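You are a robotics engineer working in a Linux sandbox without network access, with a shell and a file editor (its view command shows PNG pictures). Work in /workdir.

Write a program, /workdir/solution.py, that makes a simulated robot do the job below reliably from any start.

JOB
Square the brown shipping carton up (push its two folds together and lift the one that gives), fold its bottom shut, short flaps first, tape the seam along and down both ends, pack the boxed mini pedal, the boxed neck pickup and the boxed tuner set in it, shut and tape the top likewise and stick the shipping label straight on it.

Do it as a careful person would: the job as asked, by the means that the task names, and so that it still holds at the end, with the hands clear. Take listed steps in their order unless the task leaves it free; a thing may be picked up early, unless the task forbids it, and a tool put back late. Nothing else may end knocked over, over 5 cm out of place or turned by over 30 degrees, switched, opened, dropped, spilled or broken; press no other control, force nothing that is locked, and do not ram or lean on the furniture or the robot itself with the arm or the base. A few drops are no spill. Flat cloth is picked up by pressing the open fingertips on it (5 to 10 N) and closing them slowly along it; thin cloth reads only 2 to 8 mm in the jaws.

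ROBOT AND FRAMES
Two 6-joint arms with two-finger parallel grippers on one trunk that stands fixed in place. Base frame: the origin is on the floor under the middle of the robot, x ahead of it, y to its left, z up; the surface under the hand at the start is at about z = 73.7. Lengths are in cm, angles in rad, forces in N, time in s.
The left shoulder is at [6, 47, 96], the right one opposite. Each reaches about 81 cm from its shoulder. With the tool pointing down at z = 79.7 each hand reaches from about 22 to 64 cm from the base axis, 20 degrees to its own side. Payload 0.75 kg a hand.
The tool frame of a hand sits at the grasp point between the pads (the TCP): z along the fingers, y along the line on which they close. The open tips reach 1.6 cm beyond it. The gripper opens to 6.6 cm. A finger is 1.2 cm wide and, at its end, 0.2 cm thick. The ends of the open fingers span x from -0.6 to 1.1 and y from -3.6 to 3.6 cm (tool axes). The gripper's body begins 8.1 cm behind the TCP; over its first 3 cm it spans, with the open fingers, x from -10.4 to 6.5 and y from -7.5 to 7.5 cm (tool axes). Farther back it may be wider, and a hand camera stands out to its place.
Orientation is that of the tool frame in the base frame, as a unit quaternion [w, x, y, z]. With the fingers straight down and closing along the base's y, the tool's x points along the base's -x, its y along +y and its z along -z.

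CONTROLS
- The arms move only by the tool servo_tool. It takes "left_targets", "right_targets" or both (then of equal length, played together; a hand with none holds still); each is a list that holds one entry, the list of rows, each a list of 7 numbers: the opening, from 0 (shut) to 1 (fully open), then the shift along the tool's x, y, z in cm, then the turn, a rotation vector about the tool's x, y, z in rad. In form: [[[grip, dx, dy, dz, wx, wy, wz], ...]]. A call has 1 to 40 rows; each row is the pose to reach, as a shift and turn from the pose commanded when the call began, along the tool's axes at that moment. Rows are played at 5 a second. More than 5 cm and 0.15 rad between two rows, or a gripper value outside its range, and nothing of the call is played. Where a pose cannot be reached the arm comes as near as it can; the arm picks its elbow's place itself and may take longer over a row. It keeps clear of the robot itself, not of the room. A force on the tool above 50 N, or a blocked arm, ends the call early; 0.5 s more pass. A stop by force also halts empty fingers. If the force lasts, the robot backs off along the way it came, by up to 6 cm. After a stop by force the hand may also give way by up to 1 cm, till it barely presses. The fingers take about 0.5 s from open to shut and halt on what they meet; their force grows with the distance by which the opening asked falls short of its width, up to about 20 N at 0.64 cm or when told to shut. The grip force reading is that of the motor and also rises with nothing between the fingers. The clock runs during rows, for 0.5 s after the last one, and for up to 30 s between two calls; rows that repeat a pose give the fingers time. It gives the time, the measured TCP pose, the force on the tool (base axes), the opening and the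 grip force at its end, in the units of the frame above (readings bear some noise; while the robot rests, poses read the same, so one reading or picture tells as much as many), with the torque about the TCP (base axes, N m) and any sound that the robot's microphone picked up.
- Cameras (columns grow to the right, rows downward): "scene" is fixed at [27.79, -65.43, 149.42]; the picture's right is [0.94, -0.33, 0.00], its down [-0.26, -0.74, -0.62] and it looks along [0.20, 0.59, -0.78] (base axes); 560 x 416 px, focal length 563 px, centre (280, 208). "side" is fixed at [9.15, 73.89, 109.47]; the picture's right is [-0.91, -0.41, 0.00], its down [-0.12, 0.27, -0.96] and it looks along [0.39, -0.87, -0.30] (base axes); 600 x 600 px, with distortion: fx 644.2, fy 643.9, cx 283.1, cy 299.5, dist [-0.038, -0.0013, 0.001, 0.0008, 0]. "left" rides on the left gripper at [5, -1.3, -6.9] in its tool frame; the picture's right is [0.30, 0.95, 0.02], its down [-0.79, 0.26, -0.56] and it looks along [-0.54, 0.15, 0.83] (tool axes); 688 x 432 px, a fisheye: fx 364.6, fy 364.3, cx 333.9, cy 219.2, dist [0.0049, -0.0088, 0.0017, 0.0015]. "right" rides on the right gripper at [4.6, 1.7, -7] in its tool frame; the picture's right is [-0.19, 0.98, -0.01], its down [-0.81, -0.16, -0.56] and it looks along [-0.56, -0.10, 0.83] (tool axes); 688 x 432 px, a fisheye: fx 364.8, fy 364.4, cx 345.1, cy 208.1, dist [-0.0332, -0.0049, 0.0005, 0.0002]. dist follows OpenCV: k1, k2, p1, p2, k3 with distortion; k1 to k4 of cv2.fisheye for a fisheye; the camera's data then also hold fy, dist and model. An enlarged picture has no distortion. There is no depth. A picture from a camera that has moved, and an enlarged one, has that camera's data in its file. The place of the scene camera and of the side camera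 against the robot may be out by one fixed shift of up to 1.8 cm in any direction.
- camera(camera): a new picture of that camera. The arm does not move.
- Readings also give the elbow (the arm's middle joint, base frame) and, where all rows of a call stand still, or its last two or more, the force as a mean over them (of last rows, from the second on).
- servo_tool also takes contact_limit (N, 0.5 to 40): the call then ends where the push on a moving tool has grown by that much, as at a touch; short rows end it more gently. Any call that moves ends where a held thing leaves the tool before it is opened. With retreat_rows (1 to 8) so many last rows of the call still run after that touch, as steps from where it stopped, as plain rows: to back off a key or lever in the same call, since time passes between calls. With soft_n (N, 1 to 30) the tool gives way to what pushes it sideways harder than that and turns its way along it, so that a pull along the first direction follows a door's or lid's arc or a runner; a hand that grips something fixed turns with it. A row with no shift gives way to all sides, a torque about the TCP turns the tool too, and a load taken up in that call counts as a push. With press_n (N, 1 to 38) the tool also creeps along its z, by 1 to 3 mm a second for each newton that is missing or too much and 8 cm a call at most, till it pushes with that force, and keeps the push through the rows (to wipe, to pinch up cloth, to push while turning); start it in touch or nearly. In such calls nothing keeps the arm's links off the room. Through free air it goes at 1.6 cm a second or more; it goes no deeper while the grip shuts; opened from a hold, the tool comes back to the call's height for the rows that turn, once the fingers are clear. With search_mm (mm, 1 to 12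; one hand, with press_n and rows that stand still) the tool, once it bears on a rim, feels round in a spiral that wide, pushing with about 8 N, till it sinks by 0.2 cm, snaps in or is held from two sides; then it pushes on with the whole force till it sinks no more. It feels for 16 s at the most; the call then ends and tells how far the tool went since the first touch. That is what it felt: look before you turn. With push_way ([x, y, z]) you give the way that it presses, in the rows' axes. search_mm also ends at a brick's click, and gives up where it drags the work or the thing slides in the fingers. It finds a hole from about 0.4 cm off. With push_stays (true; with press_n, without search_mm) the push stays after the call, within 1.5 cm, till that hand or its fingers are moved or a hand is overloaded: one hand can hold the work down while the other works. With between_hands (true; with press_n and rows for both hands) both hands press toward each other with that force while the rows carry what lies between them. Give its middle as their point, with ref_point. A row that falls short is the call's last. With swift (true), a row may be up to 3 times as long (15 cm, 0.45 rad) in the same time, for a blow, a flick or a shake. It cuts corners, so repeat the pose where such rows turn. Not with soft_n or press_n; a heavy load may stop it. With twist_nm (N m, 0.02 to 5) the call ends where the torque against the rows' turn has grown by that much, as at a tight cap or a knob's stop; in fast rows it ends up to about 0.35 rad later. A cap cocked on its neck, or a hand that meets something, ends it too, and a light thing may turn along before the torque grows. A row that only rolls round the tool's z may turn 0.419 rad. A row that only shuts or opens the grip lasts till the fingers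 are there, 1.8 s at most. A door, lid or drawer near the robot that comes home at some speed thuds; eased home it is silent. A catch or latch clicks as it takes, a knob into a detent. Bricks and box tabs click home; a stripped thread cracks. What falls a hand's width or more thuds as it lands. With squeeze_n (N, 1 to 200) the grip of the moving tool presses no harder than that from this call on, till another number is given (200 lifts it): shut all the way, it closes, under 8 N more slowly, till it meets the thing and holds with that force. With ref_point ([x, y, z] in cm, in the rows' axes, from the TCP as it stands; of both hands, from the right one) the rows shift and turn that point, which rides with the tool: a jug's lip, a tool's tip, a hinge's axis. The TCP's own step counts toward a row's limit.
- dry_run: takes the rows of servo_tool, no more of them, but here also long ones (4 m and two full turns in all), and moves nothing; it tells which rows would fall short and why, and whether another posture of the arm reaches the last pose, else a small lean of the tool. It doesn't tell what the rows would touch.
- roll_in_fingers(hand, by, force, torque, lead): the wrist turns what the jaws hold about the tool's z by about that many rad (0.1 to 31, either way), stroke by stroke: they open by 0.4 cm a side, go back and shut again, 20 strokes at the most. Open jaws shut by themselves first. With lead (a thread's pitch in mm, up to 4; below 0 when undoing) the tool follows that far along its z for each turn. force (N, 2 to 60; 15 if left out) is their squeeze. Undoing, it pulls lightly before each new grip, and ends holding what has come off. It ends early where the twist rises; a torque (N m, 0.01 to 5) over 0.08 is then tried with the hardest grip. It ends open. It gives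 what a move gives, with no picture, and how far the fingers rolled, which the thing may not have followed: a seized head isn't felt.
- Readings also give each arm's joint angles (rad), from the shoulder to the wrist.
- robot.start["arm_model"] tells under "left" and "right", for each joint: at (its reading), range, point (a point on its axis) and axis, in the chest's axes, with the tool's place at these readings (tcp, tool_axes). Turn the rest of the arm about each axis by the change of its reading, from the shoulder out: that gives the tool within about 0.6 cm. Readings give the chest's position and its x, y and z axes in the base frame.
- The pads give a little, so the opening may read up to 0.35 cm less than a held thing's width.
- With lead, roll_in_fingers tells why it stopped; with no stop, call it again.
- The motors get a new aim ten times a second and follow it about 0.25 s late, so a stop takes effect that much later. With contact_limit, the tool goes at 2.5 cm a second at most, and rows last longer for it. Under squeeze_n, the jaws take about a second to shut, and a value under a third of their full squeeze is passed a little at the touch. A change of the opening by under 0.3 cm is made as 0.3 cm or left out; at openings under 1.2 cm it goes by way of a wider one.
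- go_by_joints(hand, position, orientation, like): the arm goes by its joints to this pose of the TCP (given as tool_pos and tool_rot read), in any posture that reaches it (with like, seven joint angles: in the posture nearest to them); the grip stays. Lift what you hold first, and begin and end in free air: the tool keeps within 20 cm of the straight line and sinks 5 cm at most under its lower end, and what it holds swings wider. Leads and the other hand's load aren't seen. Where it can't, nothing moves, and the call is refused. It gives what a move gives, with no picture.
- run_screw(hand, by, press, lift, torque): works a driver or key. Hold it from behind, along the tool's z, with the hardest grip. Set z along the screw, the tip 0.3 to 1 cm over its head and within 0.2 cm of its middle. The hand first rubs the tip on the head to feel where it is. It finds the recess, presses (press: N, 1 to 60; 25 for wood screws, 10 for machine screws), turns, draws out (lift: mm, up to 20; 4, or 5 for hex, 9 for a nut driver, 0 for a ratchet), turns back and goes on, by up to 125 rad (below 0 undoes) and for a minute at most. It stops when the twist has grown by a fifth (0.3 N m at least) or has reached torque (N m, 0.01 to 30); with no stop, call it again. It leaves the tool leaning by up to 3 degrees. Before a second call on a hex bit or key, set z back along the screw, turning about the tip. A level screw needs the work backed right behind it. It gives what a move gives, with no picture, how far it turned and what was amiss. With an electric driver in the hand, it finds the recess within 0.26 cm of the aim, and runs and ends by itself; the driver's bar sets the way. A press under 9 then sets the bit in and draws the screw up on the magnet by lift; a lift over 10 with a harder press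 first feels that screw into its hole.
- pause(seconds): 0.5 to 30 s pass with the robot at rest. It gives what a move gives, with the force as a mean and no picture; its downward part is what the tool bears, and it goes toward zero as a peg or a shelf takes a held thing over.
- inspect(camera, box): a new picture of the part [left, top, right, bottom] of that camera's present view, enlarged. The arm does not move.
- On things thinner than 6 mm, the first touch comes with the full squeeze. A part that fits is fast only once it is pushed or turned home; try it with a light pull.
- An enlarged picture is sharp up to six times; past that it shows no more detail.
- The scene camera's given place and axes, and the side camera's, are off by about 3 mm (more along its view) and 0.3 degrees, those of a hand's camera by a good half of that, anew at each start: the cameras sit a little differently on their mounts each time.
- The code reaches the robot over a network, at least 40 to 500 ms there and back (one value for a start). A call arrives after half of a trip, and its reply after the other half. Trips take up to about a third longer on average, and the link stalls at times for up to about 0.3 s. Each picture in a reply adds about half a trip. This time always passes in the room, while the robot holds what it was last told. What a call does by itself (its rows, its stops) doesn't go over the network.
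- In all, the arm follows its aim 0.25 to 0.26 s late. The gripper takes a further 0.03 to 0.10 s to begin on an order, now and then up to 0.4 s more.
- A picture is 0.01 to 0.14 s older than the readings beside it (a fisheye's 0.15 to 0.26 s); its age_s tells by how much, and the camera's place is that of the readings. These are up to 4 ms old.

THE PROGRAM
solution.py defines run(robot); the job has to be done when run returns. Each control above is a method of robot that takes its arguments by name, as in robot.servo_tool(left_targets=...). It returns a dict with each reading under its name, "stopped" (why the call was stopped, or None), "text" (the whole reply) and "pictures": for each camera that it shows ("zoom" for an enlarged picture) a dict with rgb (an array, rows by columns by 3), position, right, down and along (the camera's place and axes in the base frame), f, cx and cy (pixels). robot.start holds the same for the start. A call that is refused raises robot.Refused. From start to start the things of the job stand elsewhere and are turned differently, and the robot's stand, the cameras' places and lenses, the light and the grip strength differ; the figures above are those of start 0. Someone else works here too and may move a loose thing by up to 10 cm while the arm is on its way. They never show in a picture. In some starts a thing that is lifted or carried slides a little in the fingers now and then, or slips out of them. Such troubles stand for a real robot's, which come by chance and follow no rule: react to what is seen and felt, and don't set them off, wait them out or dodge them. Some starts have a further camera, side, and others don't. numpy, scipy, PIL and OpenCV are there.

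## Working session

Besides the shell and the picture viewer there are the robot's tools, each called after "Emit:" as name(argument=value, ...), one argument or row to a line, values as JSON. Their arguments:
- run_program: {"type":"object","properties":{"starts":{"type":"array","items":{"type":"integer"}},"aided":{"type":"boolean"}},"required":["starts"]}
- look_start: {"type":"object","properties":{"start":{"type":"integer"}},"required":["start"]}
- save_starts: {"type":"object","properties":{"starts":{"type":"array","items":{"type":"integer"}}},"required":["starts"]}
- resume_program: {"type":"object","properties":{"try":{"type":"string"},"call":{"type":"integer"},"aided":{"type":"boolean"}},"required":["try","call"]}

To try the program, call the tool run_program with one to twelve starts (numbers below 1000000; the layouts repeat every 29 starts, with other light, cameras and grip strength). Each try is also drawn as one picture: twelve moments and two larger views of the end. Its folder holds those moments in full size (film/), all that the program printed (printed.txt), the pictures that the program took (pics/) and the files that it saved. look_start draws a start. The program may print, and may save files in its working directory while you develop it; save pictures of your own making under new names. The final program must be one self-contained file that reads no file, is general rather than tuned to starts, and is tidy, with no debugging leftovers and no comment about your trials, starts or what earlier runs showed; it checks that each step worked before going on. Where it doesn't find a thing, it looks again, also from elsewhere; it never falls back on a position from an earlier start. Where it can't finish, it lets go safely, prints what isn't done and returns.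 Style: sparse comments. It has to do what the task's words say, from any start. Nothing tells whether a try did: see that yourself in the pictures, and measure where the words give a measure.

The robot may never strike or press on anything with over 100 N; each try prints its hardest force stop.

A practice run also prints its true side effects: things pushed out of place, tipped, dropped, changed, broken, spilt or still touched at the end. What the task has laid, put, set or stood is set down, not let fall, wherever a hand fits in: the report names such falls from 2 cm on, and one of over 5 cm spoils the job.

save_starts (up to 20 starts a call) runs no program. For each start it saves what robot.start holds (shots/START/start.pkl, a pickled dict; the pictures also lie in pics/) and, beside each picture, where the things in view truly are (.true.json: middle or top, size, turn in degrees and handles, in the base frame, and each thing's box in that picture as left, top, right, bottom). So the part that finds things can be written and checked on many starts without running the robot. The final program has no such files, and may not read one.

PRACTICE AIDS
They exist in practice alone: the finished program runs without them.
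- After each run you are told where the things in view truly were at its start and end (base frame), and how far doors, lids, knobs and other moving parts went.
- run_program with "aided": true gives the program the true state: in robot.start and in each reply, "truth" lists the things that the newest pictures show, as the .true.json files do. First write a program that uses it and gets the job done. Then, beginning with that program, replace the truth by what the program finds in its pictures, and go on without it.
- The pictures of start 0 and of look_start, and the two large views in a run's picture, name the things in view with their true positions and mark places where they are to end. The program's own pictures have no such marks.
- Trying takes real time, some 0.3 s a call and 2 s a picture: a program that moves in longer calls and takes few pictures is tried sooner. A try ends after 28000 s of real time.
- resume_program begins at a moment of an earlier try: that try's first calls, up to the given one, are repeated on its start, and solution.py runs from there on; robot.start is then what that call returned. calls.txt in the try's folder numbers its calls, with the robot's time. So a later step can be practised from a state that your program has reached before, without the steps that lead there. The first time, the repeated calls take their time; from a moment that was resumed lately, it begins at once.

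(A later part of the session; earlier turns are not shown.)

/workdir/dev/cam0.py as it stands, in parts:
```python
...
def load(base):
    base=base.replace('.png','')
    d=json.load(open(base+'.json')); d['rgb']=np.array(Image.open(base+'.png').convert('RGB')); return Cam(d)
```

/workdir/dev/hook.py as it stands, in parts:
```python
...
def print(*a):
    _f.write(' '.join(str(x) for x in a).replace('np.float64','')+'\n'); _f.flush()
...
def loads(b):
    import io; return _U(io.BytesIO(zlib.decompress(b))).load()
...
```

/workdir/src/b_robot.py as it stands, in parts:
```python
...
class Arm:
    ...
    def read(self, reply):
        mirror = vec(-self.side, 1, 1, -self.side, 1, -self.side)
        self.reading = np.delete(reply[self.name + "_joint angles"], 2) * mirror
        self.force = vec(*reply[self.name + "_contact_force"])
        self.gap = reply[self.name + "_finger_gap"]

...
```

```bash
cd /workdir && cat src/d_see.py
```

```text
# ---------------------------------------------------------------- shapes and how they are found

LONG, SHORT, WALL, FLAP, BOARD = 24.0, 17.0, 10.1, 8.55, 0.36
END, SIDE = LONG / 2 + BOARD, SHORT / 2 + BOARD
BOXES = {"mini pedal": vec(10.8, 5.5, 4.2), "neck pickup": vec(10.0, 5.2, 3.6), "tuner set": vec(11.2, 5.0, 3.8)}
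BOX_TINTS = {"mini pedal": "orange", "neck pickup": "blue", "tuner set": "green"}
LABEL, FEEDER = vec(11.4, 7.6, 0), vec(10.6, 12, 7.5)
ROLL, ROLLER, ROLLER_RADIUS, HANDLE = vec(3.6, 0.86), vec(14.0, -5.22, 0), 1.25, vec(-5.3, -1.87, -1.0)


class Shape(namedtuple("Shape", "lines panels")):
    """Edges, each with its two ends, and the parallelograms that can hide them, each with its four corners."""

    def placed(self, frame):
        return Shape(frame.world(self.lines), frame.world(self.panels))

    def points(self, slide=0.0):
        shares = (np.arange(10) + 0.5 + slide)[:, None, None] / 10
        return (self.lines[:, 0] + shares * (self.lines[:, 1] - self.lines[:, 0])).reshape(-1, 3)

    def hides(self, points, eye):
        corner, a, b = self.panels[:, 0], self.panels[:, 1] - self.panels[:, 0], self.panels[:, 3] - self.panels[:, 0]
        axes = np.linalg.inv(np.stack([a, b, np.cross(a, b)], 1))
        start, end = (eye - corner)[:, None] @ axes, (points + 0.4 * unit(eye - points) - corner[:, None]) @ axes
        share = start[..., 2:] / (start[..., 2:] - end[..., 2:] + 1e-12)
        crossing = np.concatenate([(start + share * (end - start))[..., :2], share], -1)
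        return ((crossing > 0) & (crossing < 1)).all(-1).any(0)


def ring(corners):
    return np.stack([corners, np.roll(corners, -1, -2)], -2).reshape(-1, 2, 3)


def bare(lines):
    return Shape(np.array(lines, float), np.zeros((0, 4, 3)))


def panelled(*panels):
    return Shape(ring(np.array(panels, float)), np.array(panels, float))


def rectangle(x0, x1, y0, y1, z=0.0):
    return np.array([(x1, y0, z), (x1, y1, z), (x0, y1, z), (x0, y0, z)], float)


def circle(x, y, z, radius, sides=14):
    spoke = X * radius * (1 + 3.3 / sides**2)
    return np.array([vec(x, y, z) + Rz(a) @ spoke for a in np.arange(sides) * 2 * PI / sides])


def sides(foot, height):
    return [(a, b, b + height * UP, a + height * UP) for a, b in ring(foot)]


def block(foot, height):
    return panelled(foot, foot + height * UP, *sides(foot, height))


def joined(*shapes):
    return Shape(*map(np.concatenate, zip(*shapes)))


def box_shape(size):
    return block(rectangle(-0.5, 0.5, -0.5, 0.5, -0.5) * size, size[2])


def carton_shape(rim, skew, flaps):
    """Walls up to the rim, and flaps folded in by so many degrees: the far, the left, the near and the right one."""
    foot = rectangle(0.08 - END, END - 0.08, 0.08 - SIDE, SIDE - 0.08)
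    foot = foot * (1, np.cos(skew), 0) + np.outer(foot[:, 1], X) * np.sin(skew)
    walls, leaves = [], []
    for (a, b), hinge, angle in zip(ring(foot), (rim - BOARD, rim) * 2, rad(flaps)):
        c, d, along = b + hinge * UP, a + hinge * UP, unit(b - a)
        flap = FLAP * np.cos(angle) * UP + (FLAP + BOARD / 2) * np.sin(angle) * vec(-along[1], along[0], 0)
        walls.append((a, b, c, d))
        leaves.append((d + 0.3 * along, c - 0.3 * along, c - 0.3 * along + flap, d + 0.3 * along + flap))
    return panelled(*walls, *leaves)


def gun_shape():
    plate = np.c_[[(-4, -3.4), (-4, 2.35), (6.6, 2.35), (14.2, -4.5), (13.6, -5.35)], [-2.95] * 5]
    strip = sides(vec((8.3, 3.45, -2.4), (12.85, -5.5, -2.4)), 4.8)[0]
    rims = [circle(*ROLL, z, radius) for z in (-2.4, 2.4) for radius in (5.42, 3.7)]
    lines = [ring(corners) for corners in rims + [plate, circle(*ROLLER[:2], 2.55, ROLLER_RADIUS, 6)]]
    panels = ([(a, b, c, a + c - b) for a, b, c in (plate[:3], plate[2:])] + [rectangle(-2, 9, -4, 0, -2.95)]
              + sides(circle(*ROLL, -2.4, 5.1), 4.8)
              + [circle(*ROLL, z, 5, 12)[k::3] for k in range(3) for z in (-2.4, 2.4)])
    return joined(Shape(np.concatenate(lines), np.array(panels)), panelled(strip),
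                  block(rectangle(-15.25, -2.4, -2.8, -0.95, -1.8), 3.15))


def drooping_label():
    left, right = (vec(*[(x, y, -0.02 * max(x + 4.5, 0)**2) for x in np.linspace(-5.7, 5.7, 4)]) for y in (3.8, -3.8))
    return bare(ring(np.r_[left, right[::-1]]))


class Posture(namedtuple("Posture", "rim shift turn")):
    """How the erected carton rests on the bench."""

    def shape(self, frame, skew, flaps):
        return carton_shape(self.rim, skew, flaps).placed(frame.then(Frame(vec(*self.shift), rot(self.turn))))


LYING = Posture(FLAP + WALL, (-FLAP - WALL / 2, 0, SIDE), (2 * PI / 27**0.5,) * 3)
INVERTED = Posture(FLAP + WALL, (0, 0, 0), (0, 0, 0))
ON_END = Posture(WALL + 0.24, (0, 0, END), (0, PI / 2, 0))
UPRIGHT = Posture(WALL + 0.24, (0, 0, 0), (0, 0, 0))
OPEN, HALF_SHUT, FOLDED, SHUT = (0, 0, 0, 0), (90, 0, 90, 0), (90, 49, 90, 49), (90, 90, 90, 90)

GUN_SHAPE = gun_shape()
FLAT_SHAPE = panelled(*[[(13.6, -5.1, 1.3), (13.6, y, z), (-13.6, y, z), (-13.6, -5.1, 1.3)]
                        for y, z in ((-29.15, 1.15), (12.15, 0.55))])
EDGE_SHAPE = bare([[(0, y, 0), (0, y + 20, 0)] for y in range(-50, 50, 20)])
LABEL_SHAPE = panelled(rectangle(-0.5, 0.5, -0.5, 0.5) * LABEL)
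FEEDER_SHAPE = joined(LABEL_SHAPE, block(rectangle(-2.1, 8.5, -6, 6, -0.1), -FEEDER[2]))


def matcher(views, shape, blur):
    """A function that tells how well the shape's points, moved a little, lie on edges in the pictures."""
    points, ahead, terms = shape.points(), shape.points(0.1), []
    stride = np.clip(0.25 * blur // norm(ahead - points), 1, 10)
    used = np.flatnonzero(np.arange(len(points)) // len(shape.lines) % stride == stride // 2)
    for view in views:
        seen = used[view.shows(points[used]) & ~shape.hides(points[used], view.p)]
        if len(seen):
            along = 10 * stride[seen, None] * (view.project(ahead[seen]) - view.project(points[seen]))
            octave = int(np.clip(np.log2(blur * view.focal[0] / norm(points[seen] - view.p).mean()), 0, 4))
            terms.append((view, seen, octave, np.arctan2(along[:, 1], along[:, 0]) % PI * 12 / PI, norm(along)))
    total = 100 * (60 + sum(term[-1].sum() for term in terms))

    def score(moved):
        gathered = np.zeros(moved.shape[:-2])
        for view, seen, octave, direction, length in terms:
            pixels = view.project(moved[..., seen, :]) / 2**octave
            where = np.broadcast_arrays(pixels[..., 1], pixels[..., 0], direction)
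            gathered = gathered + map_coordinates(view.edges(octave), where, float, order=1) @ length
        return gathered / total

    return score


def support(views, shape, blur=0.2):
    return matcher(views, shape, blur)(shape.points())


def evidence(views, shape):
    """The support of a shape, which counts for less if no picture shows most of it."""
    return support(views, shape) * min(1, max(view.shows(shape.points()).mean() for view in views) / 0.6)


def refine(views, model, start, spread, blurs=(0.8, 0.4, 0.2, 0.1)):
    """Moves the model's values, each of which may be out by about its spread, till its edges fit best."""
    x, spread = np.zeros(len(start)), vec(*spread)
    for blur in blurs:
        score = matcher(views, model(start + x * spread), blur)
        x = blur * minimize(lambda u: 0.003 * blur**2 * u @ u - score(model(start + blur * u * spread).points()),
                            x / blur, method="L-BFGS-B", bounds=[(u - 2.5, u + 2.5) for u in x / blur],
                            options={"eps": 0.03, "maxiter": 12, "maxls": 5, "ftol": 1e-4}).x
    return start + x * spread


def locate(views, model, starts, spread, reach, rate=evidence):
    """Slides the model by its first two values from each start; gives the best fit and its support."""
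    def square(steps):
        return level_grid(steps, steps, 0.0).reshape(-1, 3)[:, :2]

    half = reach / np.ceil(reach / 6.5)
    shifts, slides, found = square(np.arange(-half, half + 0.4, 0.8)), np.eye(len(spread))[:2], []
    for start in [s + tile @ slides for tile in square(np.arange(half - reach, reach, 2 * half)) for s in starts]:
        shape = model(start)
        ways = np.array([model(start + slide).lines[0, 0] - shape.lines[0, 0] for slide in slides])
        scores = matcher(views, shape, 0.9)(shape.points() + (shifts @ ways)[:, None])
        found.append((scores.max(), start + shifts[scores.argmax()] @ slides))
    found.sort(key=lambda entry: -entry[0])
    fits = [refine(views, model, values, spread) for _, values in found[:3] + [(0, starts[len(starts) // 2])]]
    return max(((values, rate(views, model(values))) for values in fits), key=lambda fit: fit[1])


def patches(views, z):
    """Where, at a height, most of the one-colour pictures show that colour."""
    grid = level_grid(np.arange(16, 82, 0.5), np.arange(-70, 62, 0.5), z)
    samples = [view.sample(grid, view.rgb[..., 0]) for view in views]
    votes = sum((image > 150) & shown for image, shown in samples) / (1.0 + sum(shown for _, shown in samples))
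    votes = cv2.GaussianBlur(votes, (0, 0), 4) - cv2.GaussianBlur(votes, (0, 0), 12)
    places = []
    while len(places) < 4 and votes.max() > 0.08:
        places.append(grid[np.unravel_index(votes.argmax(), votes.shape)])
        votes[norm(grid - places[-1]) < 8] = 0
    return places


Sighting = namedtuple("Sighting", "support frame details", defaults=(0.0, None, None))


def best(sightings):
    return max(sightings, key=lambda sighting: sighting.support, default=Sighting())


def level(values):
    return Frame(values[:3], Rz(values[3]))


def find(views, shape, near, reach, turn, slack=0.3, hints=()):
    """A rigid, level shape within a reach and a turn of a frame; slack is how far its height may be out."""
    def model(values):
        return shape.placed(level(values))

    step = 1.1 / norm(shape.lines[..., :2]).mean()
    starts = [np.r_[near.p, near.yaw + angle] for angle in np.arange(-turn, turn + step, step)]
    values, hinted = locate([*views, *hints], model, starts, (1, 1, slack, step), reach)
    values = refine(views, model, values, (1, 1, slack, step), (0.2, 0.1))
    return Sighting(min(evidence(views, model(values)), 1.3 * hinted), level(values))


def track(views, shape, frame, blurs=(0.4, 0.2, 0.1)):
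    """A rigid, level shape that is still about where it was."""
    frame = level(refine(views, lambda values: shape.placed(level(values)), np.r_[frame.p, frame.yaw],
                         (0.7, 0.7, 0.3, 0.06), blurs))
    return Sighting(support(views, shape.placed(frame)), frame)


def find_tinted(views, shape, tint, z, reach, turn, slack):
    hints = [view.only(tint) for view in views]
    return best(find(views, shape, Frame(p, np.eye(3)), reach, turn, slack, hints) for p in patches(hints, z))


def find_box(views, name, table, slack=0.3):
    """A box on its broad or on its narrow side; the details are its size as it lies."""
    found = [find_tinted(views, box_shape(size), BOX_TINTS[name], table + size[2] / 2, 3.2, PI / 2, slack)
             ._replace(details=size) for size in (BOXES[name], BOXES[name][[0, 2, 1]])]
    return found[int(found[1].support > 1.3 * found[0].support)]


def find_gun(views, table, slack=0.3):
    return find_tinted(views, GUN_SHAPE, "red", table + 3, 6.4, PI, slack)


def find_held(views, shape, tool, held, play):
    """A thing between the pads, where it can slide and pivot; gives its frame in the tool's axes."""
    def shifted(values):
        return Frame(values[[0, 2, 1]], rot(values[3:])).then(held)

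    values, fit = locate(views, lambda values: shape.placed(tool.then(shifted(values))),
                         [vec(0, 0, 0, 0, pitch, 0) for pitch in np.arange(-0.42, 0.43, 0.07)],
                         (1, 1, 8 * play, play, 0.1, play), 2.4, support)
    return Sighting(fit, shifted(values))


def find_carton(views, posture, flaps, near, reach):
    """The erected carton in one posture; the details are that, its skew and the angles of its flaps."""
    def model(values, lines=slice(None)):
        shape = posture.shape(level(np.insert(values, 2, near.p[2])), values[3], np.r_[values[4:], flaps][:4])
        return shape._replace(lines=shape.lines[lines])

    spread = (1, 1, 0.08, 0.08)
    starts = [vec(*near.p[:2], near.yaw + angle, 0) for angle in np.arange(-1.5, 1.6, 0.1)]
    values = locate(views, model, starts, spread, reach)[0]
    values = np.r_[refine(views, lambda v: model(v, slice(16)), values, spread, (0.4, 0.2)), flaps]
    if min(flaps) < 90:
        for k in (1, 3, 0, 2):
            tried = [np.r_[values[:4 + k], angle, values[5 + k:]] for angle in np.arange(-40, 120, 2.5)]
            values = max(tried, key=lambda v: support(views, model(v, slice(17 + 4 * k, 20 + 4 * k)), 0.3)
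                         - abs(v[4 + k] - flaps[k]) / 1000)
        values = refine(views, model, values, spread + (7,) * 4, (0.2, 0.1))
    frame = level(np.insert(values, 2, near.p[2]))
    return Sighting(evidence(views, model(values)), frame, (posture, values[3], values[4:]))


def tape_along(view, frame, line):
    """Where tape, which is more orange than the card, lies along a line: one row for each of some sideways shifts."""
    def contrast(shift):
        left, middle, right = (warmth[:, abs(across - shift - y) < half].mean(1)
                               for y, half in ((4, 0.7), (0, 1.3), (-4, 0.7)))
        return middle - np.maximum(left, right)

    across = np.arange(-7.5, 7.55, 0.1)
    warmth = np.log(view.sample(frame.world(line[:, None] + across[:, None] * Y))[0] + 8.0) @ (1, 0, -1)
    return np.array([contrast(shift) > 0.1 for shift in np.linspace(-2.8, 2.8, 9)])


def tape_covers(views, top):
    """Whether each part of the seam shows tape in two pictures at least."""
    return sum(tape_along(view, top, np.linspace(-11 * X, 11 * X, 45)).any(0) for view in views).min() >= 2


def tape_leg(view, edge):
    """How far the tape reaches down an end wall from the middle of its edge."""
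    return 1 + 0.1 * tape_along(view, edge, np.linspace(-UP, -6.9 * UP, 60)).cumprod(1).sum(1).max()


def clutter(views, table):
    """Points on the left where the pictures do not show bare bench."""
    grid = level_grid(np.arange(16, 66, 0.125), np.arange(6, 60, 0.125), table + 0.2)
    samples = [view.sample(grid, np.log(view.balanced() + 0.03)) for view in views]
    usual = np.median(np.concatenate([image[shown & (grid[..., 0] > 32)] for image, shown in samples]), 0)
    votes = 0
    for image, shown in samples:
        change = cv2.blur(image, (3, 3)) - usual
        light = change.mean(2)
        thin = cv2.morphologyEx(light, cv2.MORPH_BLACKHAT, np.ones((11, 11)))
        odd = (change.std(2) > 0.13) | (light < -0.7) | (thin > 0.25)
        votes = votes + shown * (cv2.dilate(np.uint8(odd), np.ones((5, 5))) - 0.55)
    return grid[::4, ::4][votes[::4, ::4] >= 0]
```

```bash
cd /workdir && cat src/e_bench.py && cat dev/env.py && cat dev/e.py dev/e_go.py && cat mk.py
```

```text
# ---------------------------------------------------------------- the bench

def outline(x0, x1, y0, y1, step=1.0):
    return np.concatenate([np.linspace(a, b, int(norm(b - a) / step) + 2) for a, b in ring(rectangle(x0, x1, y0, y1))])


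GUN_OUTLINE = np.concatenate([outline(-15.4, -2, -3, -0.5), outline(-2, 9, -5, 6.3), outline(9, 15.4, -6.3, 0)])
FEEDER_OUTLINE = outline(-5, 8.5, -6, 6)
TRUNK = Frame(np.zeros(3), np.eye(3)), vec(35, 200, 83.3)
HAND = np.concatenate([outline(x0, x1, -y, y, 2.5) + z * UP for x0, x1, y, z in (
    (-0.6, 1.1, 3.6, 1.6), (-1.8, 2, 4.6, -1.6), (-3, 3, 5.6, -4.9), (4, 6.2, 2.5, -7.4), (4, 6.2, 2.5, -9.4),
    (-2, 2, 7.5, -7.7), (-12.2, 0, 2.3, -9.7), (-12.2, 3, 2.3, -14), (-3, 3, 3, -20))])


def gaps_to(frame, size, points):
    """The distances, seen from above, between a box and some points."""
    return norm(np.maximum(np.abs(frame.local(points)[..., :2]) - size[:2] / 2, 0))


def hand_room(goal, blocks):
    """The least distance between the hand and some blocks, each a frame on the bench and a size."""
    points = goal.frame.world(HAND)
    return min((np.abs(frame.local(points)) - size * (0.5, 0.5, 1)).max(1).min() for frame, size in blocks)


class Bench:
    """Finds the things by looking, and leads the hands over them."""

    SURVEY = [((28, 16, 110), 0, 0), ((40, 16, 106), -1.3, 0), ((46, 30, 104), -1.7, -0.05),
              ((38, 34, 94), -1.5, 0.7), ((30, 34, 108), -0.8, 0.15), ((26, 46, 108), 0, 0.1),
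              ((36, 26, 104), 0.9, -0.1), ((42, 15, 100), 0, -0.1)]

    def __init__(self, robot):
        self.body = Body(robot)
        self.left, self.right = self.arms = self.body.arms
        self.move, self.look = self.body.move, self.body.look
        self.table = 74.0
        self.boxes, self.sizes, self.lookouts = {}, {}, {}
        self.carton, self.posture, self.skew, self.flaps = None, None, 0.0, OPEN
        self.gun = self.gun_place = self.label = self.edge = self.clutter = None

    @property
    def rim(self):
        return self.posture.rim

    def spot(self, xy, yaw=0.0, height=0.0):
        return Frame(vec(*xy[:2], self.table + height), Rz(yaw))

    def between(self, a, b, u):
        return self.spot(a.p + u * (b.p - a.p), a.yaw + u * wrap(b.yaw - a.yaw))

    def both(self, goal):
        return {arm: goal(arm.side) for arm in self.arms}

    def follow(self, steps, speed, **options):
        return self.move({arm: [step[arm] for step in steps] for arm in steps[0]}, speed, **options)

    def safe_height(self, arm, tool):
        """How high the tool has to be for the hand and its load to clear what stands under them."""
        points = tool.world(np.r_[HAND, arm.load])
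        ground = np.full(len(points), FEEDER[2] + 2)
        if self.posture:
            corners = self.posture.shape(level(np.zeros(4)), self.skew, self.flaps).lines[:, 0]
            low, high, local = corners.min(0) - 2.5, corners.max(0) + 2.5, self.carton.local(points)
            ground[((local > low) & (local < high))[:, :2].all(1)] = high[2]
        return tool.p[2] + (self.table + ground - points[:, 2]).max()

    def aside(self, side):
        return Goal(vec(30, 34 * side, self.table + 32), pointing(-0.5 * side, 0), 1.0)

    def unflip(self, arm, goal):
        """Takes a hand up and on to a goal, where its wrist is bent the usual way."""
        self.move({arm: arm.aim.above(self.safe_height(arm, arm.aim.frame))})
        self.body.sweep(arm, arm.solve(*goal.frame))

    def travel(self, goals, hold=0):
        """Takes each arm up as far as needed, across and down to its goal."""
        for _ in range(2):
            for arm in goals:
                if arm.bend < 0:
                    self.unflip(arm, self.aside(arm.side))
            heights = {arm: max(self.safe_height(arm, Frame(*arm.pose(arm.between(arm.aim, goal, u, True))))
                                for u in np.linspace(0, 1, 13)) for arm, goal in goals.items()}
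            low = {arm: arm.aim.above(heights[arm]) for arm in goals if arm.aim.p[2] < heights[arm] - 0.3}
            routes = {arm: [goal.above(heights[arm]), goal] for arm, goal in goals.items()}
            if (not low or self.move(low)) and self.move(routes, 20.0, swing=True, hold=hold):
                return
        raise Failed("an arm was held up on its way")

    def glance(self, goals):
        self.travel({arm: goal.above(self.safe_height(arm, goal.frame)) for arm, goal in goals.items()}, hold=2)
        return [self.look(arm) for arm in goals]

    def look_round(self, arms, shift=(0, 0, 0)):
        def station(side, p, azimuth, tilt):
            return Goal(vec(1, side, 1) * np.add(p, shift), pointing(side * azimuth, tilt), 1.0)

        return [view for pose in self.SURVEY for view in self.glance({arm: station(arm.side, *pose) for arm in arms})]

    def look_at(self, arm, target, turns, distance):
        """Pictures of a point from the arm's own side, turned aside by each of the angles."""
        tilt = 0.3 + np.clip(0.035 * (norm(target - arm.shoulder) - 56), 0, 0.7)
        return [view for turn in turns
                for view in self.glance({arm: gaze(target, arm.bearing(target) + turn, tilt, distance)})]

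    def survey(self):
        """Calibrates the arms and finds everything."""
        for arm in self.arms:
            self.body.jump(arm, arm.solve(arm.aim.p + UP, DOWN))
        views = []
        for shift in ((0, 0, 0), (4, 6, 3), (-3, -3, -4)):
            views += self.look_round(self.arms, shift) + [self.look()]
            if calibrate(self.body, views, self.table + 2) > 0.3 and self.take_stock(views[-17:-1]):
                return
        raise Failed("not all things of the job were found")

    def take_stock(self, views):
        left, right = own = [[view for view in views if view.arm is arm] for arm in self.arms]
        self.left.white, self.right.white = map(white_point, own)
        boxes = {name: find_box(left, name, self.table, 1) for name in BOXES}
        flat = find(views, FLAT_SHAPE, self.spot((42, -6)), 19, 0.6, 1)
        label = find(left, FEEDER_SHAPE, self.spot((56, 20), 0, FEEDER[2]), 19, 0.9, 1)
        gun = find_gun(right, self.table, 1)
        found = [flat, label, gun, *boxes.values()]
        if min(sighting.support for sighting in found) < 0.17:
            return False
        self.carton, self.label, self.gun, self.gun_place = flat.frame, label.frame, gun.frame, gun.frame
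        for name, box in boxes.items():
            self.boxes[name], self.sizes[name] = box.frame, box.details
        heights = [0, FEEDER[2] + 0.05, 3.05] + [size[2] / 2 for size in self.sizes.values()]
        self.table = np.median([sighting.frame.p[2] - height for sighting, height in zip(found, heights)])
        self.edge = find(views, EDGE_SHAPE, self.spot((23, 0)), 12, 0.3).frame
        self.clutter = clutter(left, self.table)
        for frame, size in [(self.spot(self.carton.at(0, -8.5, 0), self.carton.yaw), vec(27, 41))] + [
                (self.boxes[name], self.sizes[name]) for name in BOXES]:
            self.clutter = self.clutter[gaps_to(frame, size, self.clutter) > 1.8]
        return True

    def search(self, what, arm, target, finder):
        """Looks where a thing was last seen, then from farther off, then all round."""
        for look in (lambda: self.look_at(arm, target, (0,), 28), lambda: self.look_at(arm, target, (-0.5, 0.4), 38),
                     lambda: self.look_round([arm])):
            sighting = finder(look())
            if sighting.support > 0.25:
                return sighting
        raise Failed(f"the {what} was not found")

    def confirm(self, what, arm, hover, shape, frame):
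        """Goes close to a thing and checks from there that it has not been moved; gives its frame."""
        self.travel({arm: hover}, hold=2)
        sighting = track([self.look(arm)], shape, frame)
        if sighting.support < 0.21:
            raise Failed(f"the {what} is not where it was")
        return sighting.frame

    def track_shut_carton(self, views):
        shape = carton_shape(self.rim, self.skew, SHUT)
        sighting = best(track(views, shape, self.carton, (0.8, 0.4, 0.2, 0.1)[first:]) for first in (0, 1))
        if sighting.support > 0.1:
            self.carton = self.spot(sighting.frame.p, sighting.frame.yaw)

    def see_box(self, name):
        _, self.boxes[name], self.sizes[name] = self.search(
            name, self.left, self.boxes[name].p, lambda views: find_box(views, name, self.table))

    def see_gun(self):
        self.gun = self.search("tape gun", self.right, self.gun.world(HANDLE),
                               lambda views: find_gun(views, self.table)).frame

    def see_label(self):
        self.label = self.search("label", self.left, self.label.p,
                                 lambda views: find(views, FEEDER_SHAPE, self.label, 12, 0.6)).frame

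    def see_flat(self):
        for azimuth, tilt, distance in ((1.2, 0.45, 32), (0.6, 0.3, 40), (1.5, 0.7, 44)):
            goals = self.both(lambda s: gaze(self.carton.at(0, 10 * s - 8.5, 0), -s * azimuth, tilt, distance))
            sighting = find(self.glance(goals), FLAT_SHAPE, self.carton, 12, 0.6)
            if sighting.support > 0.15:
                self.carton = self.spot(sighting.frame.p, sighting.frame.yaw)
                return self.carton
        raise Failed("the flat carton was not found")

    def see_carton(self, *states, arms=None):
        """Finds the carton in one of the states, each a posture, flap angles and a rough yaw; gives the pictures."""
        views = []
        for stations, reach in ((((0.9, 0.55, 46), (1.35, 0.85, 50)), 12), (((1.6, 0.6, 46), (0.5, 0.3, 40)), 24)):
            target = self.carton.at(0, 0, 8)
            for azimuth, tilt, distance in stations:
                views += self.glance({arm: gaze(target, -arm.side * azimuth, tilt, distance)
                                      for arm in arms or self.arms})
            sighting = best(find_carton(views, posture, flaps, self.spot(target, yaw), reach)
                            for posture, flaps, yaw in states)
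            if sighting.support > 0.13:
                _, self.carton, (self.posture, self.skew, self.flaps) = sighting
                self.lookouts = {view.arm: (view.arm.aim, self.carton_support(view)) for view in views}
                return views
        raise Failed("the carton was not found")

    def carton_support(self, view):
        return support([view], self.posture.shape(self.carton, self.skew, self.flaps), 0.3)

    def carton_unmoved(self, arm):
        """Looks again from where the carton was last seen."""
        goal, before = self.lookouts[arm]
        return self.carton_support(*self.glance({arm: goal})) > 0.6 * before

    def see_held(self, what, arm, views, shape, held, play):
        """Where a thing sits in the hand; play is how much it can twist between the pads."""
        sighting = find_held(views, shape, arm.now.frame, held, play)
        if sighting.support < 0.22:
            raise Failed(f"the {what} was not seen in the hand")
        return sighting.frame


import glob,sys,os,json
RES=None; ROB=object()
for _n in sorted(glob.glob('src/*.py')): exec(compile(open(_n).read(),_n,'exec'))
exec(open('dev/hook.py').read().replace("_f=open('out.txt','w')\ndef print","def _print").replace('Arm.between=between',''))
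def data(pat):
    for f in sorted(f for p in pat.split() for f in glob.glob('runs/'+p+'.pkl')):
        d=loads(pickle.load(open(f,'rb'))); T.clear(); T.update(d['T'])
        for v in d['views']:
            if not hasattr(v,'gap'): v.gap=6.6
            v.maps={}
        if not hasattr(d['views'][0].arm,'white'):
            k=f.split('/')[1]; k=k if glob.glob('runs/'+k+'/*survey.pkl') else sorted(glob.glob('runs/*_'+k[4:]+'/*survey.pkl'))[-1].split('/')[1]
            if k not in WH: sv=loads(pickle.load(open(glob.glob('runs/'+k+'/*survey.pkl')[0],'rb')))['views']; WH[k]={c:white_point([v for v in sv if v.arm and v.arm.name==c]) for c in('left','right')}
            for v in d['views']:
                if v.arm: v.arm.white=WH[k][v.arm.name]
        yield f[5:-4].replace('_start','s').replace('/d_',' '),d
SURVEYS='040_start0/*survey 056*/*survey 075*/*survey'
WH={}
def draw(v,shape=None,h=300):
    im=cv2.resize(v.rgb,None,fx=2,fy=2)
    if shape is not None:
        P=shape.points(); ok=v.shows(P)&~shape.hides(P,v.p)
        for x,y in v.project(P[ok]): cv2.circle(im,(int(2*x+1),int(2*y+1)),3,(0,255,255),-1)
    return cv2.resize(im[::-1,::-1] if v.arm else im,(int(h*1.6),h),interpolation=cv2.INTER_AREA)
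def sheet(ims,c=3):
    ims=ims+[0*ims[0]]*(-len(ims)%c); cv2.imwrite('m.png',np.vstack([np.hstack(ims[i:i+c]) for i in range(0,len(ims),c)])[...,::-1])

def views_of(run,*ns):
    f=open(glob.glob('runs/'+run.replace('s','_start'))[0]+'/views.pkl','rb'); out=[]
    while True:
        try: n,b=pickle.load(f)
        except EOFError: return out
        if not ns: out.append(n)
        elif ns[0]<=n<=ns[-1]: v,t=loads(b); v.rgb=cv2.imdecode(v.rgb,1); T.clear(); T.update(t); out.append(v)
def run(robot): go(robot,6)
run=go
import sys,pickle,glob,os
res=None; open('solution.py','w').write('def run(robot): pass')
src=''.join(open(f).read() for f in sorted(glob.glob('src/*.py')))
if sys.argv[1:]==['final']: open('solution.py','w').write(src.rstrip()+'\n'); sys.exit()
if len(sys.argv)>2 and 's' in sys.argv[1] and '_' not in sys.argv[1]: sys.argv[1]=sys.argv[1].replace('s','_start')
if len(sys.argv)>2:
    a=sys.argv[1]; d=glob.glob('runs/%03d_*'%int(a) if a.isdigit() else 'runs/'+a)[0]; n=int(sys.argv[2])
    cl=pickle.load(open(d+'/cl.pkl','rb')); res={'n':n,'s':cl[n].hex()}
open('solution.py','w').write('RES=%r\n'%res+src+open('dev/hook.py').read()+open('dev/e.py').read())
```

```bash
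cd /workdir && python3 dev/verify.py 170; ls runs | tail -20
```

```text
runs/170_start222 1 1
runs/170_start223 1 1
runs/170_start225 1 1
runs/170_start226 1 1
runs/170_start228 1 1
runs/170_start229 1 1
runs/170_start231 0 0
runs/170_start232 1 1
runs/170_start239 1 1
runs/170_start249 1 1
runs/170_start297 1 1
runs/170_start301 1 1
167_start210
168_start210
168_start215
169_start205
169_start210
169_start215
170_start222
170_start223
170_start225
170_start226
170_start228
170_start229
170_start231
170_start232
170_start239
170_start249
170_start297
170_start301
171_start231
171_start249
```

View /workdir/m.png

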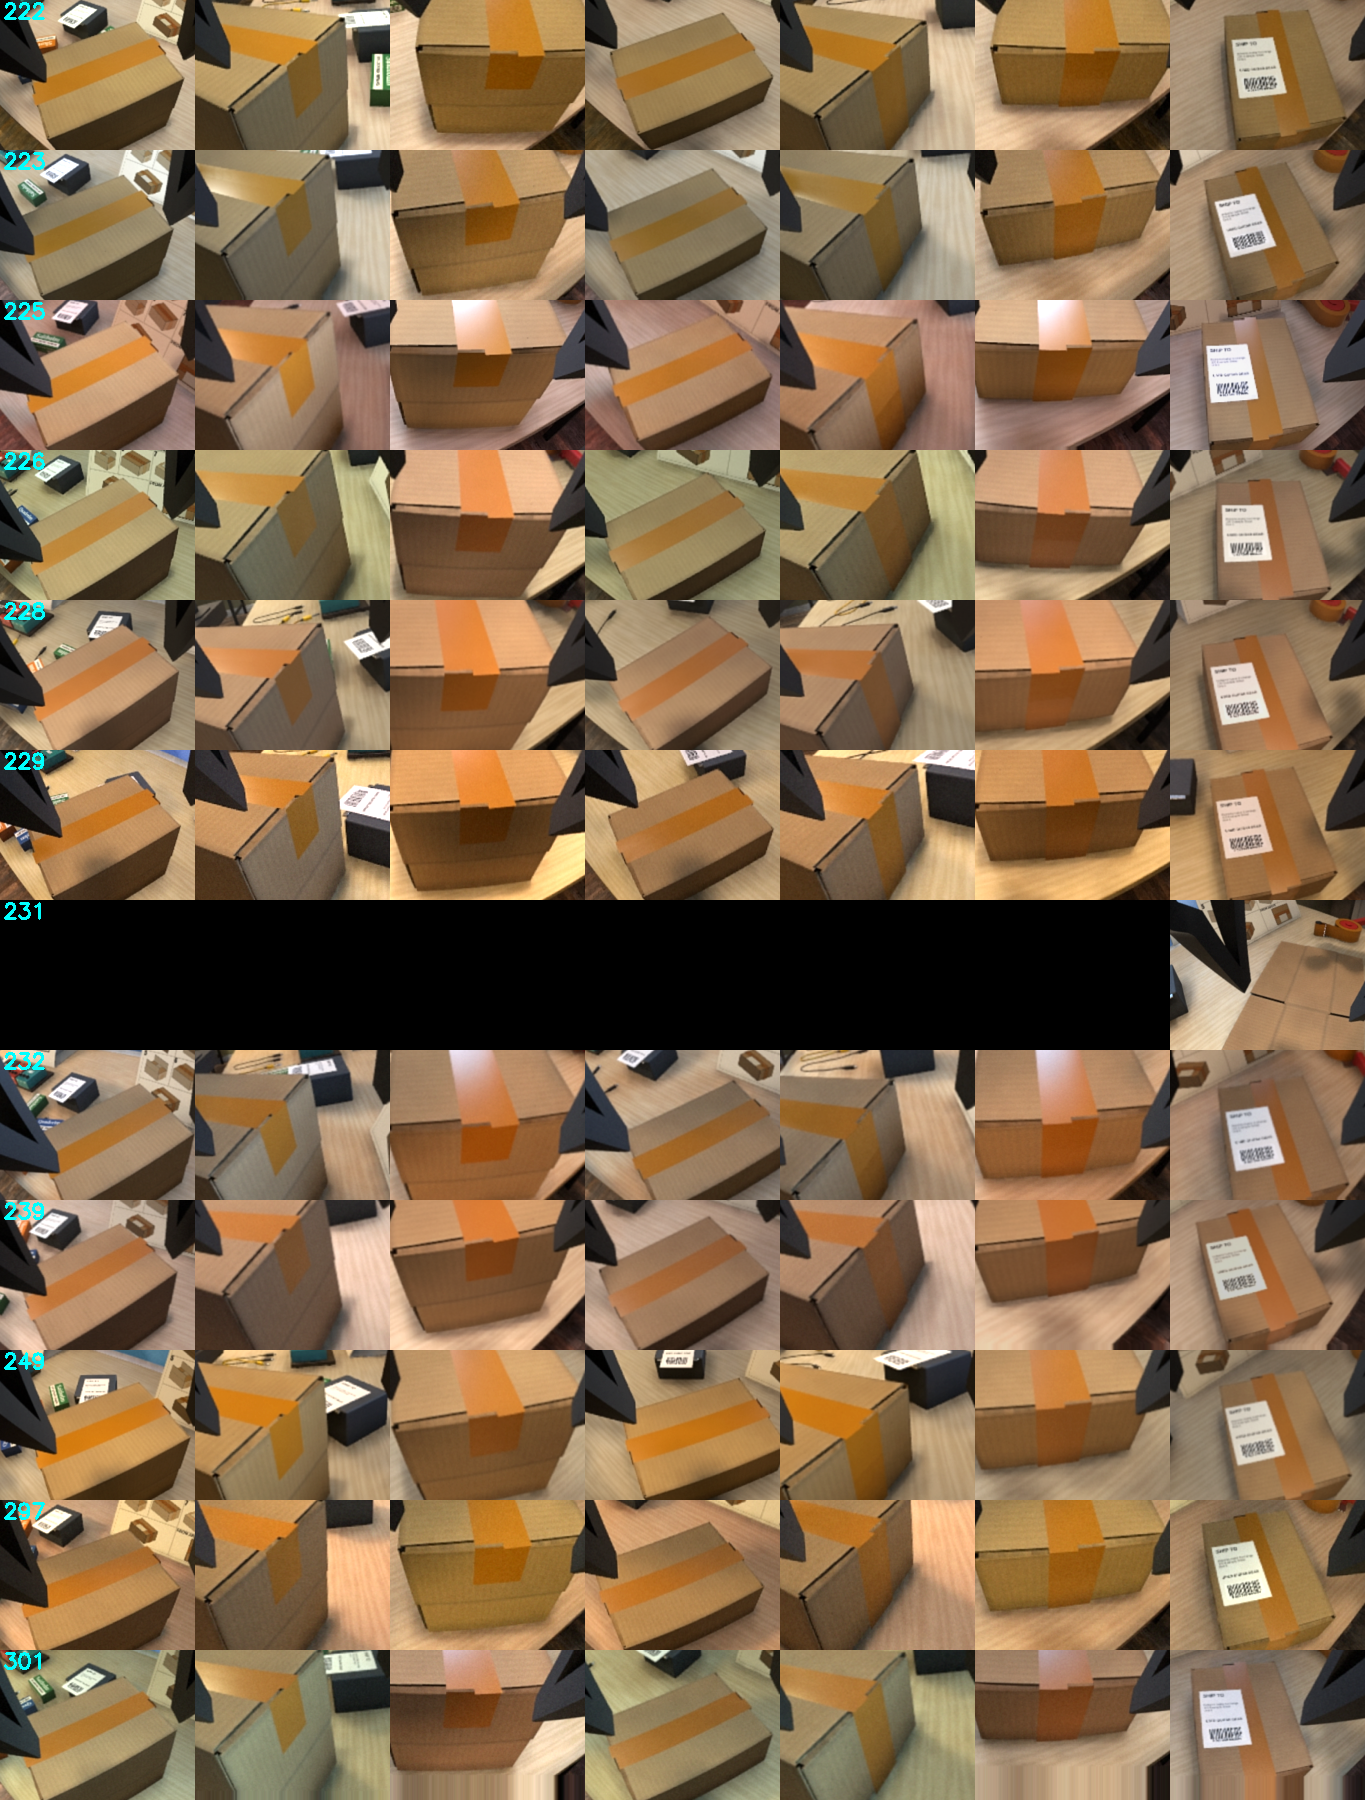

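```bash
cd /workdir && cat src/c_view.py | sed -n 1,110p; cat dev/verify.py; cat dev/sub.py
```

```text
# ---------------------------------------------------------------- pictures and calibration

class View:
    """One picture with the place and the lens of its camera."""

    TINTS = {"orange": (23, 12, 0.55), "red": (0, 16, 0.5), "blue": (218, 25, 0.2), "green": (120, 34, 0.14)}

    def __init__(self, picture, arm):
        self.rgb, self.arm, self.maps = picture["rgb"], arm, {}
        u, _, vt = np.linalg.svd(np.array([picture["right"], picture["down"], picture["along"]], float).T)
        self.told = np.array(picture["position"], float), u @ vt
        self.focal = vec(picture["f"], picture.get("fy", picture["f"]))
        self.centre = vec(picture["cx"], picture["cy"]) - 0.5
        self.fisheye = np.array(picture["dist"], float) if picture.get("model") == "fisheye" else None
        if arm:
            self.reading, self.gap = arm.reading.copy(), arm.gap

    def place(self, scene_error):
        p, R = self.told
        error = scene_error
        if self.arm:
            told_p, told_R = self.arm.links(self.reading)[2:]
            true_p, true_R = self.arm.pose(self.reading + self.arm.offset)
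            p, R, error = true_p + true_R @ told_R.T @ (p - told_p), true_R @ told_R.T @ R, self.arm.mount
        self.p, self.R = p + R @ error[:3], R @ rot(error[3:])

    def stretch(self, angle):
        k, a2 = self.fisheye, angle * angle
        return 1 + a2 * (k[0] + a2 * (k[1] + a2 * (k[2] + a2 * k[3])))

    def project(self, points):
        d = (points - self.p) @ self.R
        if self.fisheye is None:
            scale = 1 / np.maximum(d[..., 2], 1e-3)
        else:
            r = np.hypot(d[..., 0], d[..., 1]) + 1e-9
            angle = np.minimum(np.arctan2(r, d[..., 2]), 1.5)
            scale = angle * self.stretch(angle) / r
        return d[..., :2] * scale[..., None] * self.focal + self.centre

    def rays(self, pixels):
        xy = (pixels - self.centre) / self.focal
        r = norm(xy) + 1e-9
        angle = np.arctan(r)
        if self.fisheye is not None:
            for _ in range(10):
                angle = r / self.stretch(angle)
        return np.concatenate([xy * (np.sin(angle) / r)[..., None], np.cos(angle)[..., None]], -1) @ self.R.T

    def shows(self, points):
        """Which points lie in the picture and are not behind the camera's own fingers."""
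        pixels, (height, width) = self.project(points), self.rgb.shape[:2]
        inside = (pixels > 3).all(-1) & (pixels < [width - 4, height - 4]).all(-1)
        if not self.arm:
            return inside
        tool = Frame(*self.arm.pose(self.reading + self.arm.offset))
        eye, way, face = tool.local(self.p), (points - self.p) @ tool.R, vec(1, 0, -0.37)
        share = (-1.2 - eye @ face) / np.minimum(way @ face, -1e-6)
        y, z = eye[1] + share * way[..., 1], eye[2] + share * way[..., 2]
        return inside & (norm(pixels - self.centre) < 340) & ((share > 1) | (z > 1.9) | (abs(y) < self.gap / 2 - 0.7))

    def sample(self, points, image=None):
        """The picture's values at a grid of points in the room, and which of them it shows."""
        pixels = self.project(points).astype(np.float32)
        return cv2.remap(self.rgb if image is None else image, pixels, None, cv2.INTER_LINEAR), self.shows(points)

    def balanced(self):
        return cv2.GaussianBlur(np.float32(self.rgb / self.arm.white), (0, 0), 0.7)

    def only(self, tint):
        """A copy that shows just the filled outlines of what has that colour."""
        hue, saturation, value = cv2.split(cv2.cvtColor(self.balanced(), cv2.COLOR_RGB2HSV))
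        middle, spread, least = self.TINTS[tint]
        mask = (abs(wrap(hue - middle, 360)) < spread) & (saturation > least) & (value > 0.09)
        mask = cv2.morphologyEx(np.uint8(mask), cv2.MORPH_OPEN, np.ones((3, 3)))
        view = copy(self)
        view.rgb, view.maps = np.full_like(self.rgb, 100), {}
        for blob in cv2.findContours(cv2.morphologyEx(mask, cv2.MORPH_CLOSE, np.ones((9, 9))),
                                     cv2.RETR_EXTERNAL, cv2.CHAIN_APPROX_SIMPLE)[0]:
            cv2.fillConvexPoly(view.rgb, cv2.convexHull(blob), (200, 200, 200))
        return view

    def edges(self, octave):
        """For twelve directions, how much more edge there is than round about, in an octave of the pyramid."""
        if not self.maps:
            image = cv2.GaussianBlur(np.log(self.rgb + np.float32(14)), (0, 0), 0.8)
            image = 2.5 * image - 1.5 * image.mean(2, keepdims=True)
            gx, gy = cv2.Sobel(image, -1, 1, 0) / 8, cv2.Sobel(image, -1, 0, 1) / 8
            cos, sin = (gx * gx - gy * gy).mean(2), 2 * (gx * gy).mean(2)
            size, across = np.hypot(cos, sin)**0.5, np.arctan2(sin, cos) / 2
            rows, columns = np.indices(size.shape, np.float32)
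            beside = [cv2.remap(size, columns + s * np.cos(across), rows + s * np.sin(across), cv2.INTER_LINEAR)
                      for s in (1, -1)]
            crest = np.nonzero(size >= np.maximum(*beside))
            strength, ridges = 1 / (1 + (0.03 / (size[crest] + 1e-6))**2), []
            for direction in np.linspace(0, PI, 13):
                layer = np.zeros_like(size)
                layer[crest] = strength * np.exp(-(wrap(across[crest] + PI / 2 - direction, PI) / 0.28)**2)
                for k in range(5):
                    ridge = cv2.GaussianBlur(layer, (0, 0), 1.1) - cv2.blur(layer, (13, 13))
                    ridges.append(np.int8(np.clip(360 * 2**k * ridge, -20, 100)))
                    layer = cv2.pyrDown(layer)
            self.maps = {k: np.dstack(ridges[k::5]) for k in range(5)}
        return self.maps[octave]


def white_point(views):
    pixels = np.concatenate([view.rgb[::3, ::3].reshape(-1, 3) for view in views])
    return pixels[pixels.min(1) >= np.percentile(pixels.min(1), 99.7)].mean(0)

import sys,glob,json,numpy as np,cv2
def crop(f,d,P,r):
    R=np.array([d['right'],d['down'],d['along']]).T; v=(np.array(P)-d['position'])@R; a=np.arctan2(np.hypot(*v[:2]),v[2])
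    c=v[:2]/np.hypot(*v[:2])*a*d['f']+(d['cx'],d['cy']); s=r/np.linalg.norm(v)*d['f']
    im=cv2.getRectSubPix(cv2.imread(f[:-4]+'png'),(int(2.6*s),int(2*s)),tuple(c)); im=cv2.resize(im,(195,150),interpolation=cv2.INTER_AREA)[::-1,::-1]
    return np.uint8(np.clip(im*(115/im.mean()),0,255))
rows=[]
for run in sorted(glob.glob('runs/%s_*'%sys.argv[1]),key=lambda r:int(r.split('start')[1])):
    F=sorted(glob.glob(run+'/pics/*t.json'),key=lambda f:int(f.split('/')[-1].split('_')[0])); D=[json.load(open(f)) for f in F]
    E=[k for k,d in enumerate(D[:-1]) if 'right' in F[k] and 'left' in F[k+1] and d['position'][0]>52 and np.linalg.norm(np.array(d['position'][:2])-(58,-30))<7 and D[k+1]['position'][0]<27]
    B=[k for k in E if D[k]['position'][2]>101.5]; U=[k for k in E if k not in B]
    print(run,len(B),len(U))
    ims=[]
    for K,z in ((B,93),(U,84.5)):
        if K: k=K[-1]; ims+=[crop(F[k-3],D[k-3],(41.5,-6,z),13),crop(F[k],D[k],(52.8,-11,z-3),7),crop(F[k+1],D[k+1],(30.2,-1,z-3),7)]
        else: ims+=[np.zeros((150,195,3),np.uint8)]*3
    ims+=[crop(F[-4],D[-4],(41.5,-6,84),13)]
    row=np.hstack(ims).copy(); cv2.putText(row,run.split('start')[1],(3,18),0,.7,(255,255,0),2); rows.append(row)
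cv2.imwrite('m.png',np.vstack(rows))
import re,sys
def replace(path,name,new):
    s=open(path).read()
    m=re.search(r'^( *)(@\w+\n *)?(def|class) '+name+r'\b.*\n',s,re.M); ind=len(m.group(1))
    e=re.compile(r'^ {0,%d}\S'%ind,re.M).search(s,m.end()); end=e.start() if e else len(s)
    s=s[:m.start()]+(new.strip('\n')+('\n\n' if ind else '\n\n\n') if new else '')+s[end:]
    open(path,'w').write(s)
def swap(path,a,b,n=1):
    s=open(path).read(); assert s.count(a)>=1 and (n==0 or s.count(a)==n),(s.count(a),a); open(path,'w').write(s.replace(a,b))
J='src/f_job.py'; B='src/b_robot.py'; C='src/c_view.py'; D='src/d_see.py'; H='dev/hook.py'; A='src/a_math.py'
N='src/e_bench.py'
```

```bash
cd /workdir && grep -n "t_box" dev/hook.py | head; sed -n '/^def t_box/,/^def /p' dev/hook.py; nproc; ls runs/*/views.pkl | wc -l; ls runs/*/views.pkl | tail -60 | tr '\n' ' '; python3 - <<'E'
import glob,json,numpy as np
rows={}
for f in sorted(glob.glob('shots/*/pics/*scene.true.json')+glob.glob('shots/*/*scene.true.json')):
    d=json.load(open(f))
    d=d if isinstance(d,list) else d.get('things',d)
    for t in d:
        p=t.get('middle') or t.get('top')
        rows.setdefault(t['name'],[]).append(p)
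for k,v in rows.items():
    v=np.array(v); dl=np.hypot(v[:,0]-6,v[:,1]-47); dr=np.hypot(v[:,0]-6,v[:,1]+47)
    print(k,len(v),v.min(0).round(),v.max(0).round(),'dl',dl.min().round(),dl.max().round(),'dr',dr.min().round(),dr.max().round())
E
```

```text
70:def t_box(n,z):
74:    print(*[(n[:4],c.local(t_box(n,0).p).round(1).tolist(),round(np.degrees(wrap(t_box(n,0).yaw-c.yaw,PI/2))),T['boxed '+n]['tilt']) for n in BOXES])
117:    if r: print('  edge',j.edge.p.round(),round(j.edge.yaw,2)); print('  table',round(j.table-t_table(),2),err(j.carton,t_flat(j.table)),*[err(j.boxes[n],t_box(n,0)) for n in BOXES])
119:def _(j,r,n): print(' see',ROB.n,n,sup(),j.boxes[n].p.round(),round(j.boxes[n].yaw,1),T and err(j.boxes[n],t_box(n,0)))
202:def _(j,r,n,p): print(' see centre',n,sup(),j.carton.local(j.boxes[n].p).round(1),T and j.carton.local(t_box(n,0).p).round(1))
def t_box(n,z):
    t=T['boxed '+n]; return Frame(vec(*t['centre']),Rz(rad(t['yaw'])))
def btruth(j):
2
101
runs/131_start14/views.pkl runs/133_start106/views.pkl runs/133_start48/views.pkl runs/133_start77/views.pkl runs/134_start48/views.pkl runs/135_start77/views.pkl runs/136_start106/views.pkl runs/137_start48/views.pkl runs/138_start48/views.pkl runs/139_start14/views.pkl runs/140_start30/views.pkl runs/140_start31/views.pkl runs/140_start33/views.pkl runs/140_start34/views.pkl runs/140_start35/views.pkl runs/140_start38/views.pkl runs/140_start40/views.pkl runs/140_start46/views.pkl runs/140_start48/views.pkl runs/140_start75/views.pkl runs/141_start31/views.pkl runs/142_start31/views.pkl runs/143_start31/views.pkl runs/144_start40/views.pkl runs/145_start34/views.pkl runs/146_start58/views.pkl runs/146_start60/views.pkl runs/146_start61/views.pkl runs/146_start65/views.pkl runs/146_start66/views.pkl runs/146_start68/views.pkl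 runs/146_start70/views.pkl runs/146_start71/views.pkl runs/146_start72/views.pkl runs/146_start73/views.pkl runs/147_start68/views.pkl runs/148_start68/views.pkl runs/151_start24/views.pkl runs/151_start50/views.pkl runs/151_start53/views.pkl runs/151_start54/views.pkl runs/151_start55/views.pkl runs/151_start56/views.pkl runs/151_start57/views.pkl runs/151_start82/views.pkl runs/152_start53/views.pkl runs/153_start24/views.pkl runs/154_start53/views.pkl runs/155_start82/views.pkl runs/156_start53/views.pkl runs/157_start53/views.pkl runs/163_start210/views.pkl runs/164_start210/views.pkl runs/168_start210/views.pkl runs/168_start215/views.pkl runs/169_start205/views.pkl runs/169_start210/views.pkl runs/169_start215/views.pkl runs/171_start231/views.pkl runs/171_start249/views.pkl Traceback (most recent call last):
  File "<stdin>", line 10, in <module>
IndexError: too many indices for array: array is 1-dimensional, but 2 were indexed
```

```bash
cd /workdir && cat > dev/t.py <<'E'
exec(open('dev/env.py').read())
rows={}
for f in sorted(glob.glob('runs/*/views.pkl')):
    try:
        n,b=pickle.load(open(f,'rb')); v,t=loads(b)
    except Exception as e: continue
    if n>10: continue
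    for k,e in t.items():
        if isinstance(e,dict) and 'centre' in e: rows.setdefault(k,[]).append(e['centre'])
for k,v in rows.items():
    v=np.array(v); dl=np.hypot(v[:,0]-6,v[:,1]-47); dr=np.hypot(v[:,0]-6,v[:,1]+47)
    print(k,len(v),v.min(0).round(),v.max(0).round(),'dl',dl.min().round(),dl.max().round(),'dr',dr.min().round(),dr.max().round())
E
python3 dev/t.py; ls shots | head -40 | tr '\n' ' '; ls shots/0 shots/0/pics
```

```text
brown shipping carton 55 [ 33. -18.  73.] [48.  1. 88.] dl 58.0 73.0 dr 44.0 61.0
boxed mini pedal 59 [28.  7. 75.] [54. 40. 77.] dl 31.0 60.0 dr 60.0 100.0
boxed neck pickup 59 [27. -0. 75.] [54. 32. 77.] dl 35.0 58.0 dr 54.0 86.0
boxed tuner set 59 [27.  4. 75.] [63. 26. 77.] dl 31.0 68.0 dr 57.0 87.0
shipping label 59 [52.  5. 81.] [68. 32. 82.] dl 53.0 70.0 dr 76.0 96.0
left bottom flap 59 [ 24. -15.  74.] [40.  4. 93.] dl 51.0 66.0 dr 38.0 59.0
power plug 44 [35. 26. 74.] [53. 48. 75.] dl 30.0 51.0 dr 85.0 106.0
left wall 59 [ 30. -14.  74.] [49.  5. 88.] dl 54.0 70.0 dr 45.0 64.0
front bottom flap 59 [ 23. -19.  73.] [39.  0. 93.] dl 54.0 70.0 dr 36.0 56.0
label feeder 19 [54.  9. 77.] [67. 32. 78.] dl 55.0 68.0 dr 79.0 98.0
power lead 55 [26. 26. 73.] [47. 43. 75.] dl 21.0 42.0 dr 82.0 97.0
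left top flap 49 [ 30. -15.  74.] [58.  6. 79.] dl 54.0 76.0 dr 51.0 70.0
front top flap 45 [ 42. -18.  73.] [58.  2. 75.] dl 63.0 79.0 dr 52.0 67.0
back bottom flap 59 [ 23. -36.  74.] [43. -2. 93.] dl 62.0 86.0 dr 28.0 58.0
right bottom flap 56 [ 24. -39.  74.] [49. -9. 93.] dl 70.0 90.0 dr 26.0 57.0
back wall 59 [ 33. -35.  74.] [50.  2. 88.] dl 59.0 89.0 dr 35.0 63.0
right wall 50 [ 33. -38.  74.] [ 53. -10.  88.] dl 74.0 92.0 dr 32.0 59.0
back top flap 39 [ 42. -33.  74.] [57.  2. 79.] dl 59.0 92.0 dr 42.0 62.0
right top flap 7 [ 42. -37.  74.] [ 55. -25.  75.] dl 83.0 95.0 dr 40.0 54.0
patch plug 6 [40. 42. 74.] [48. 54. 75.] dl 34.0 43.0 dr 99.0 107.0
red tape gun 6 [ 39. -41.  77.] [ 52. -35. 112.] dl 91.0 97.0 dr 34.0 47.0
patch lead 5 [33. 42. 74.] [45. 56. 75.] dl 27.0 39.0 dr 97.0 109.0
0 1 10 11 12 13 14 15 16 17 18 19 2 210 3 4 5 6 7 8 9 shots/0:
pics
start.pkl

shots/0/pics:
000_left.json
000_left.png
000_left.true.json
000_right.json
000_right.png
000_right.true.json
000_scene.json
000_scene.png
000_scene.true.json
000_side.json
000_side.png
000_side.true.json
```

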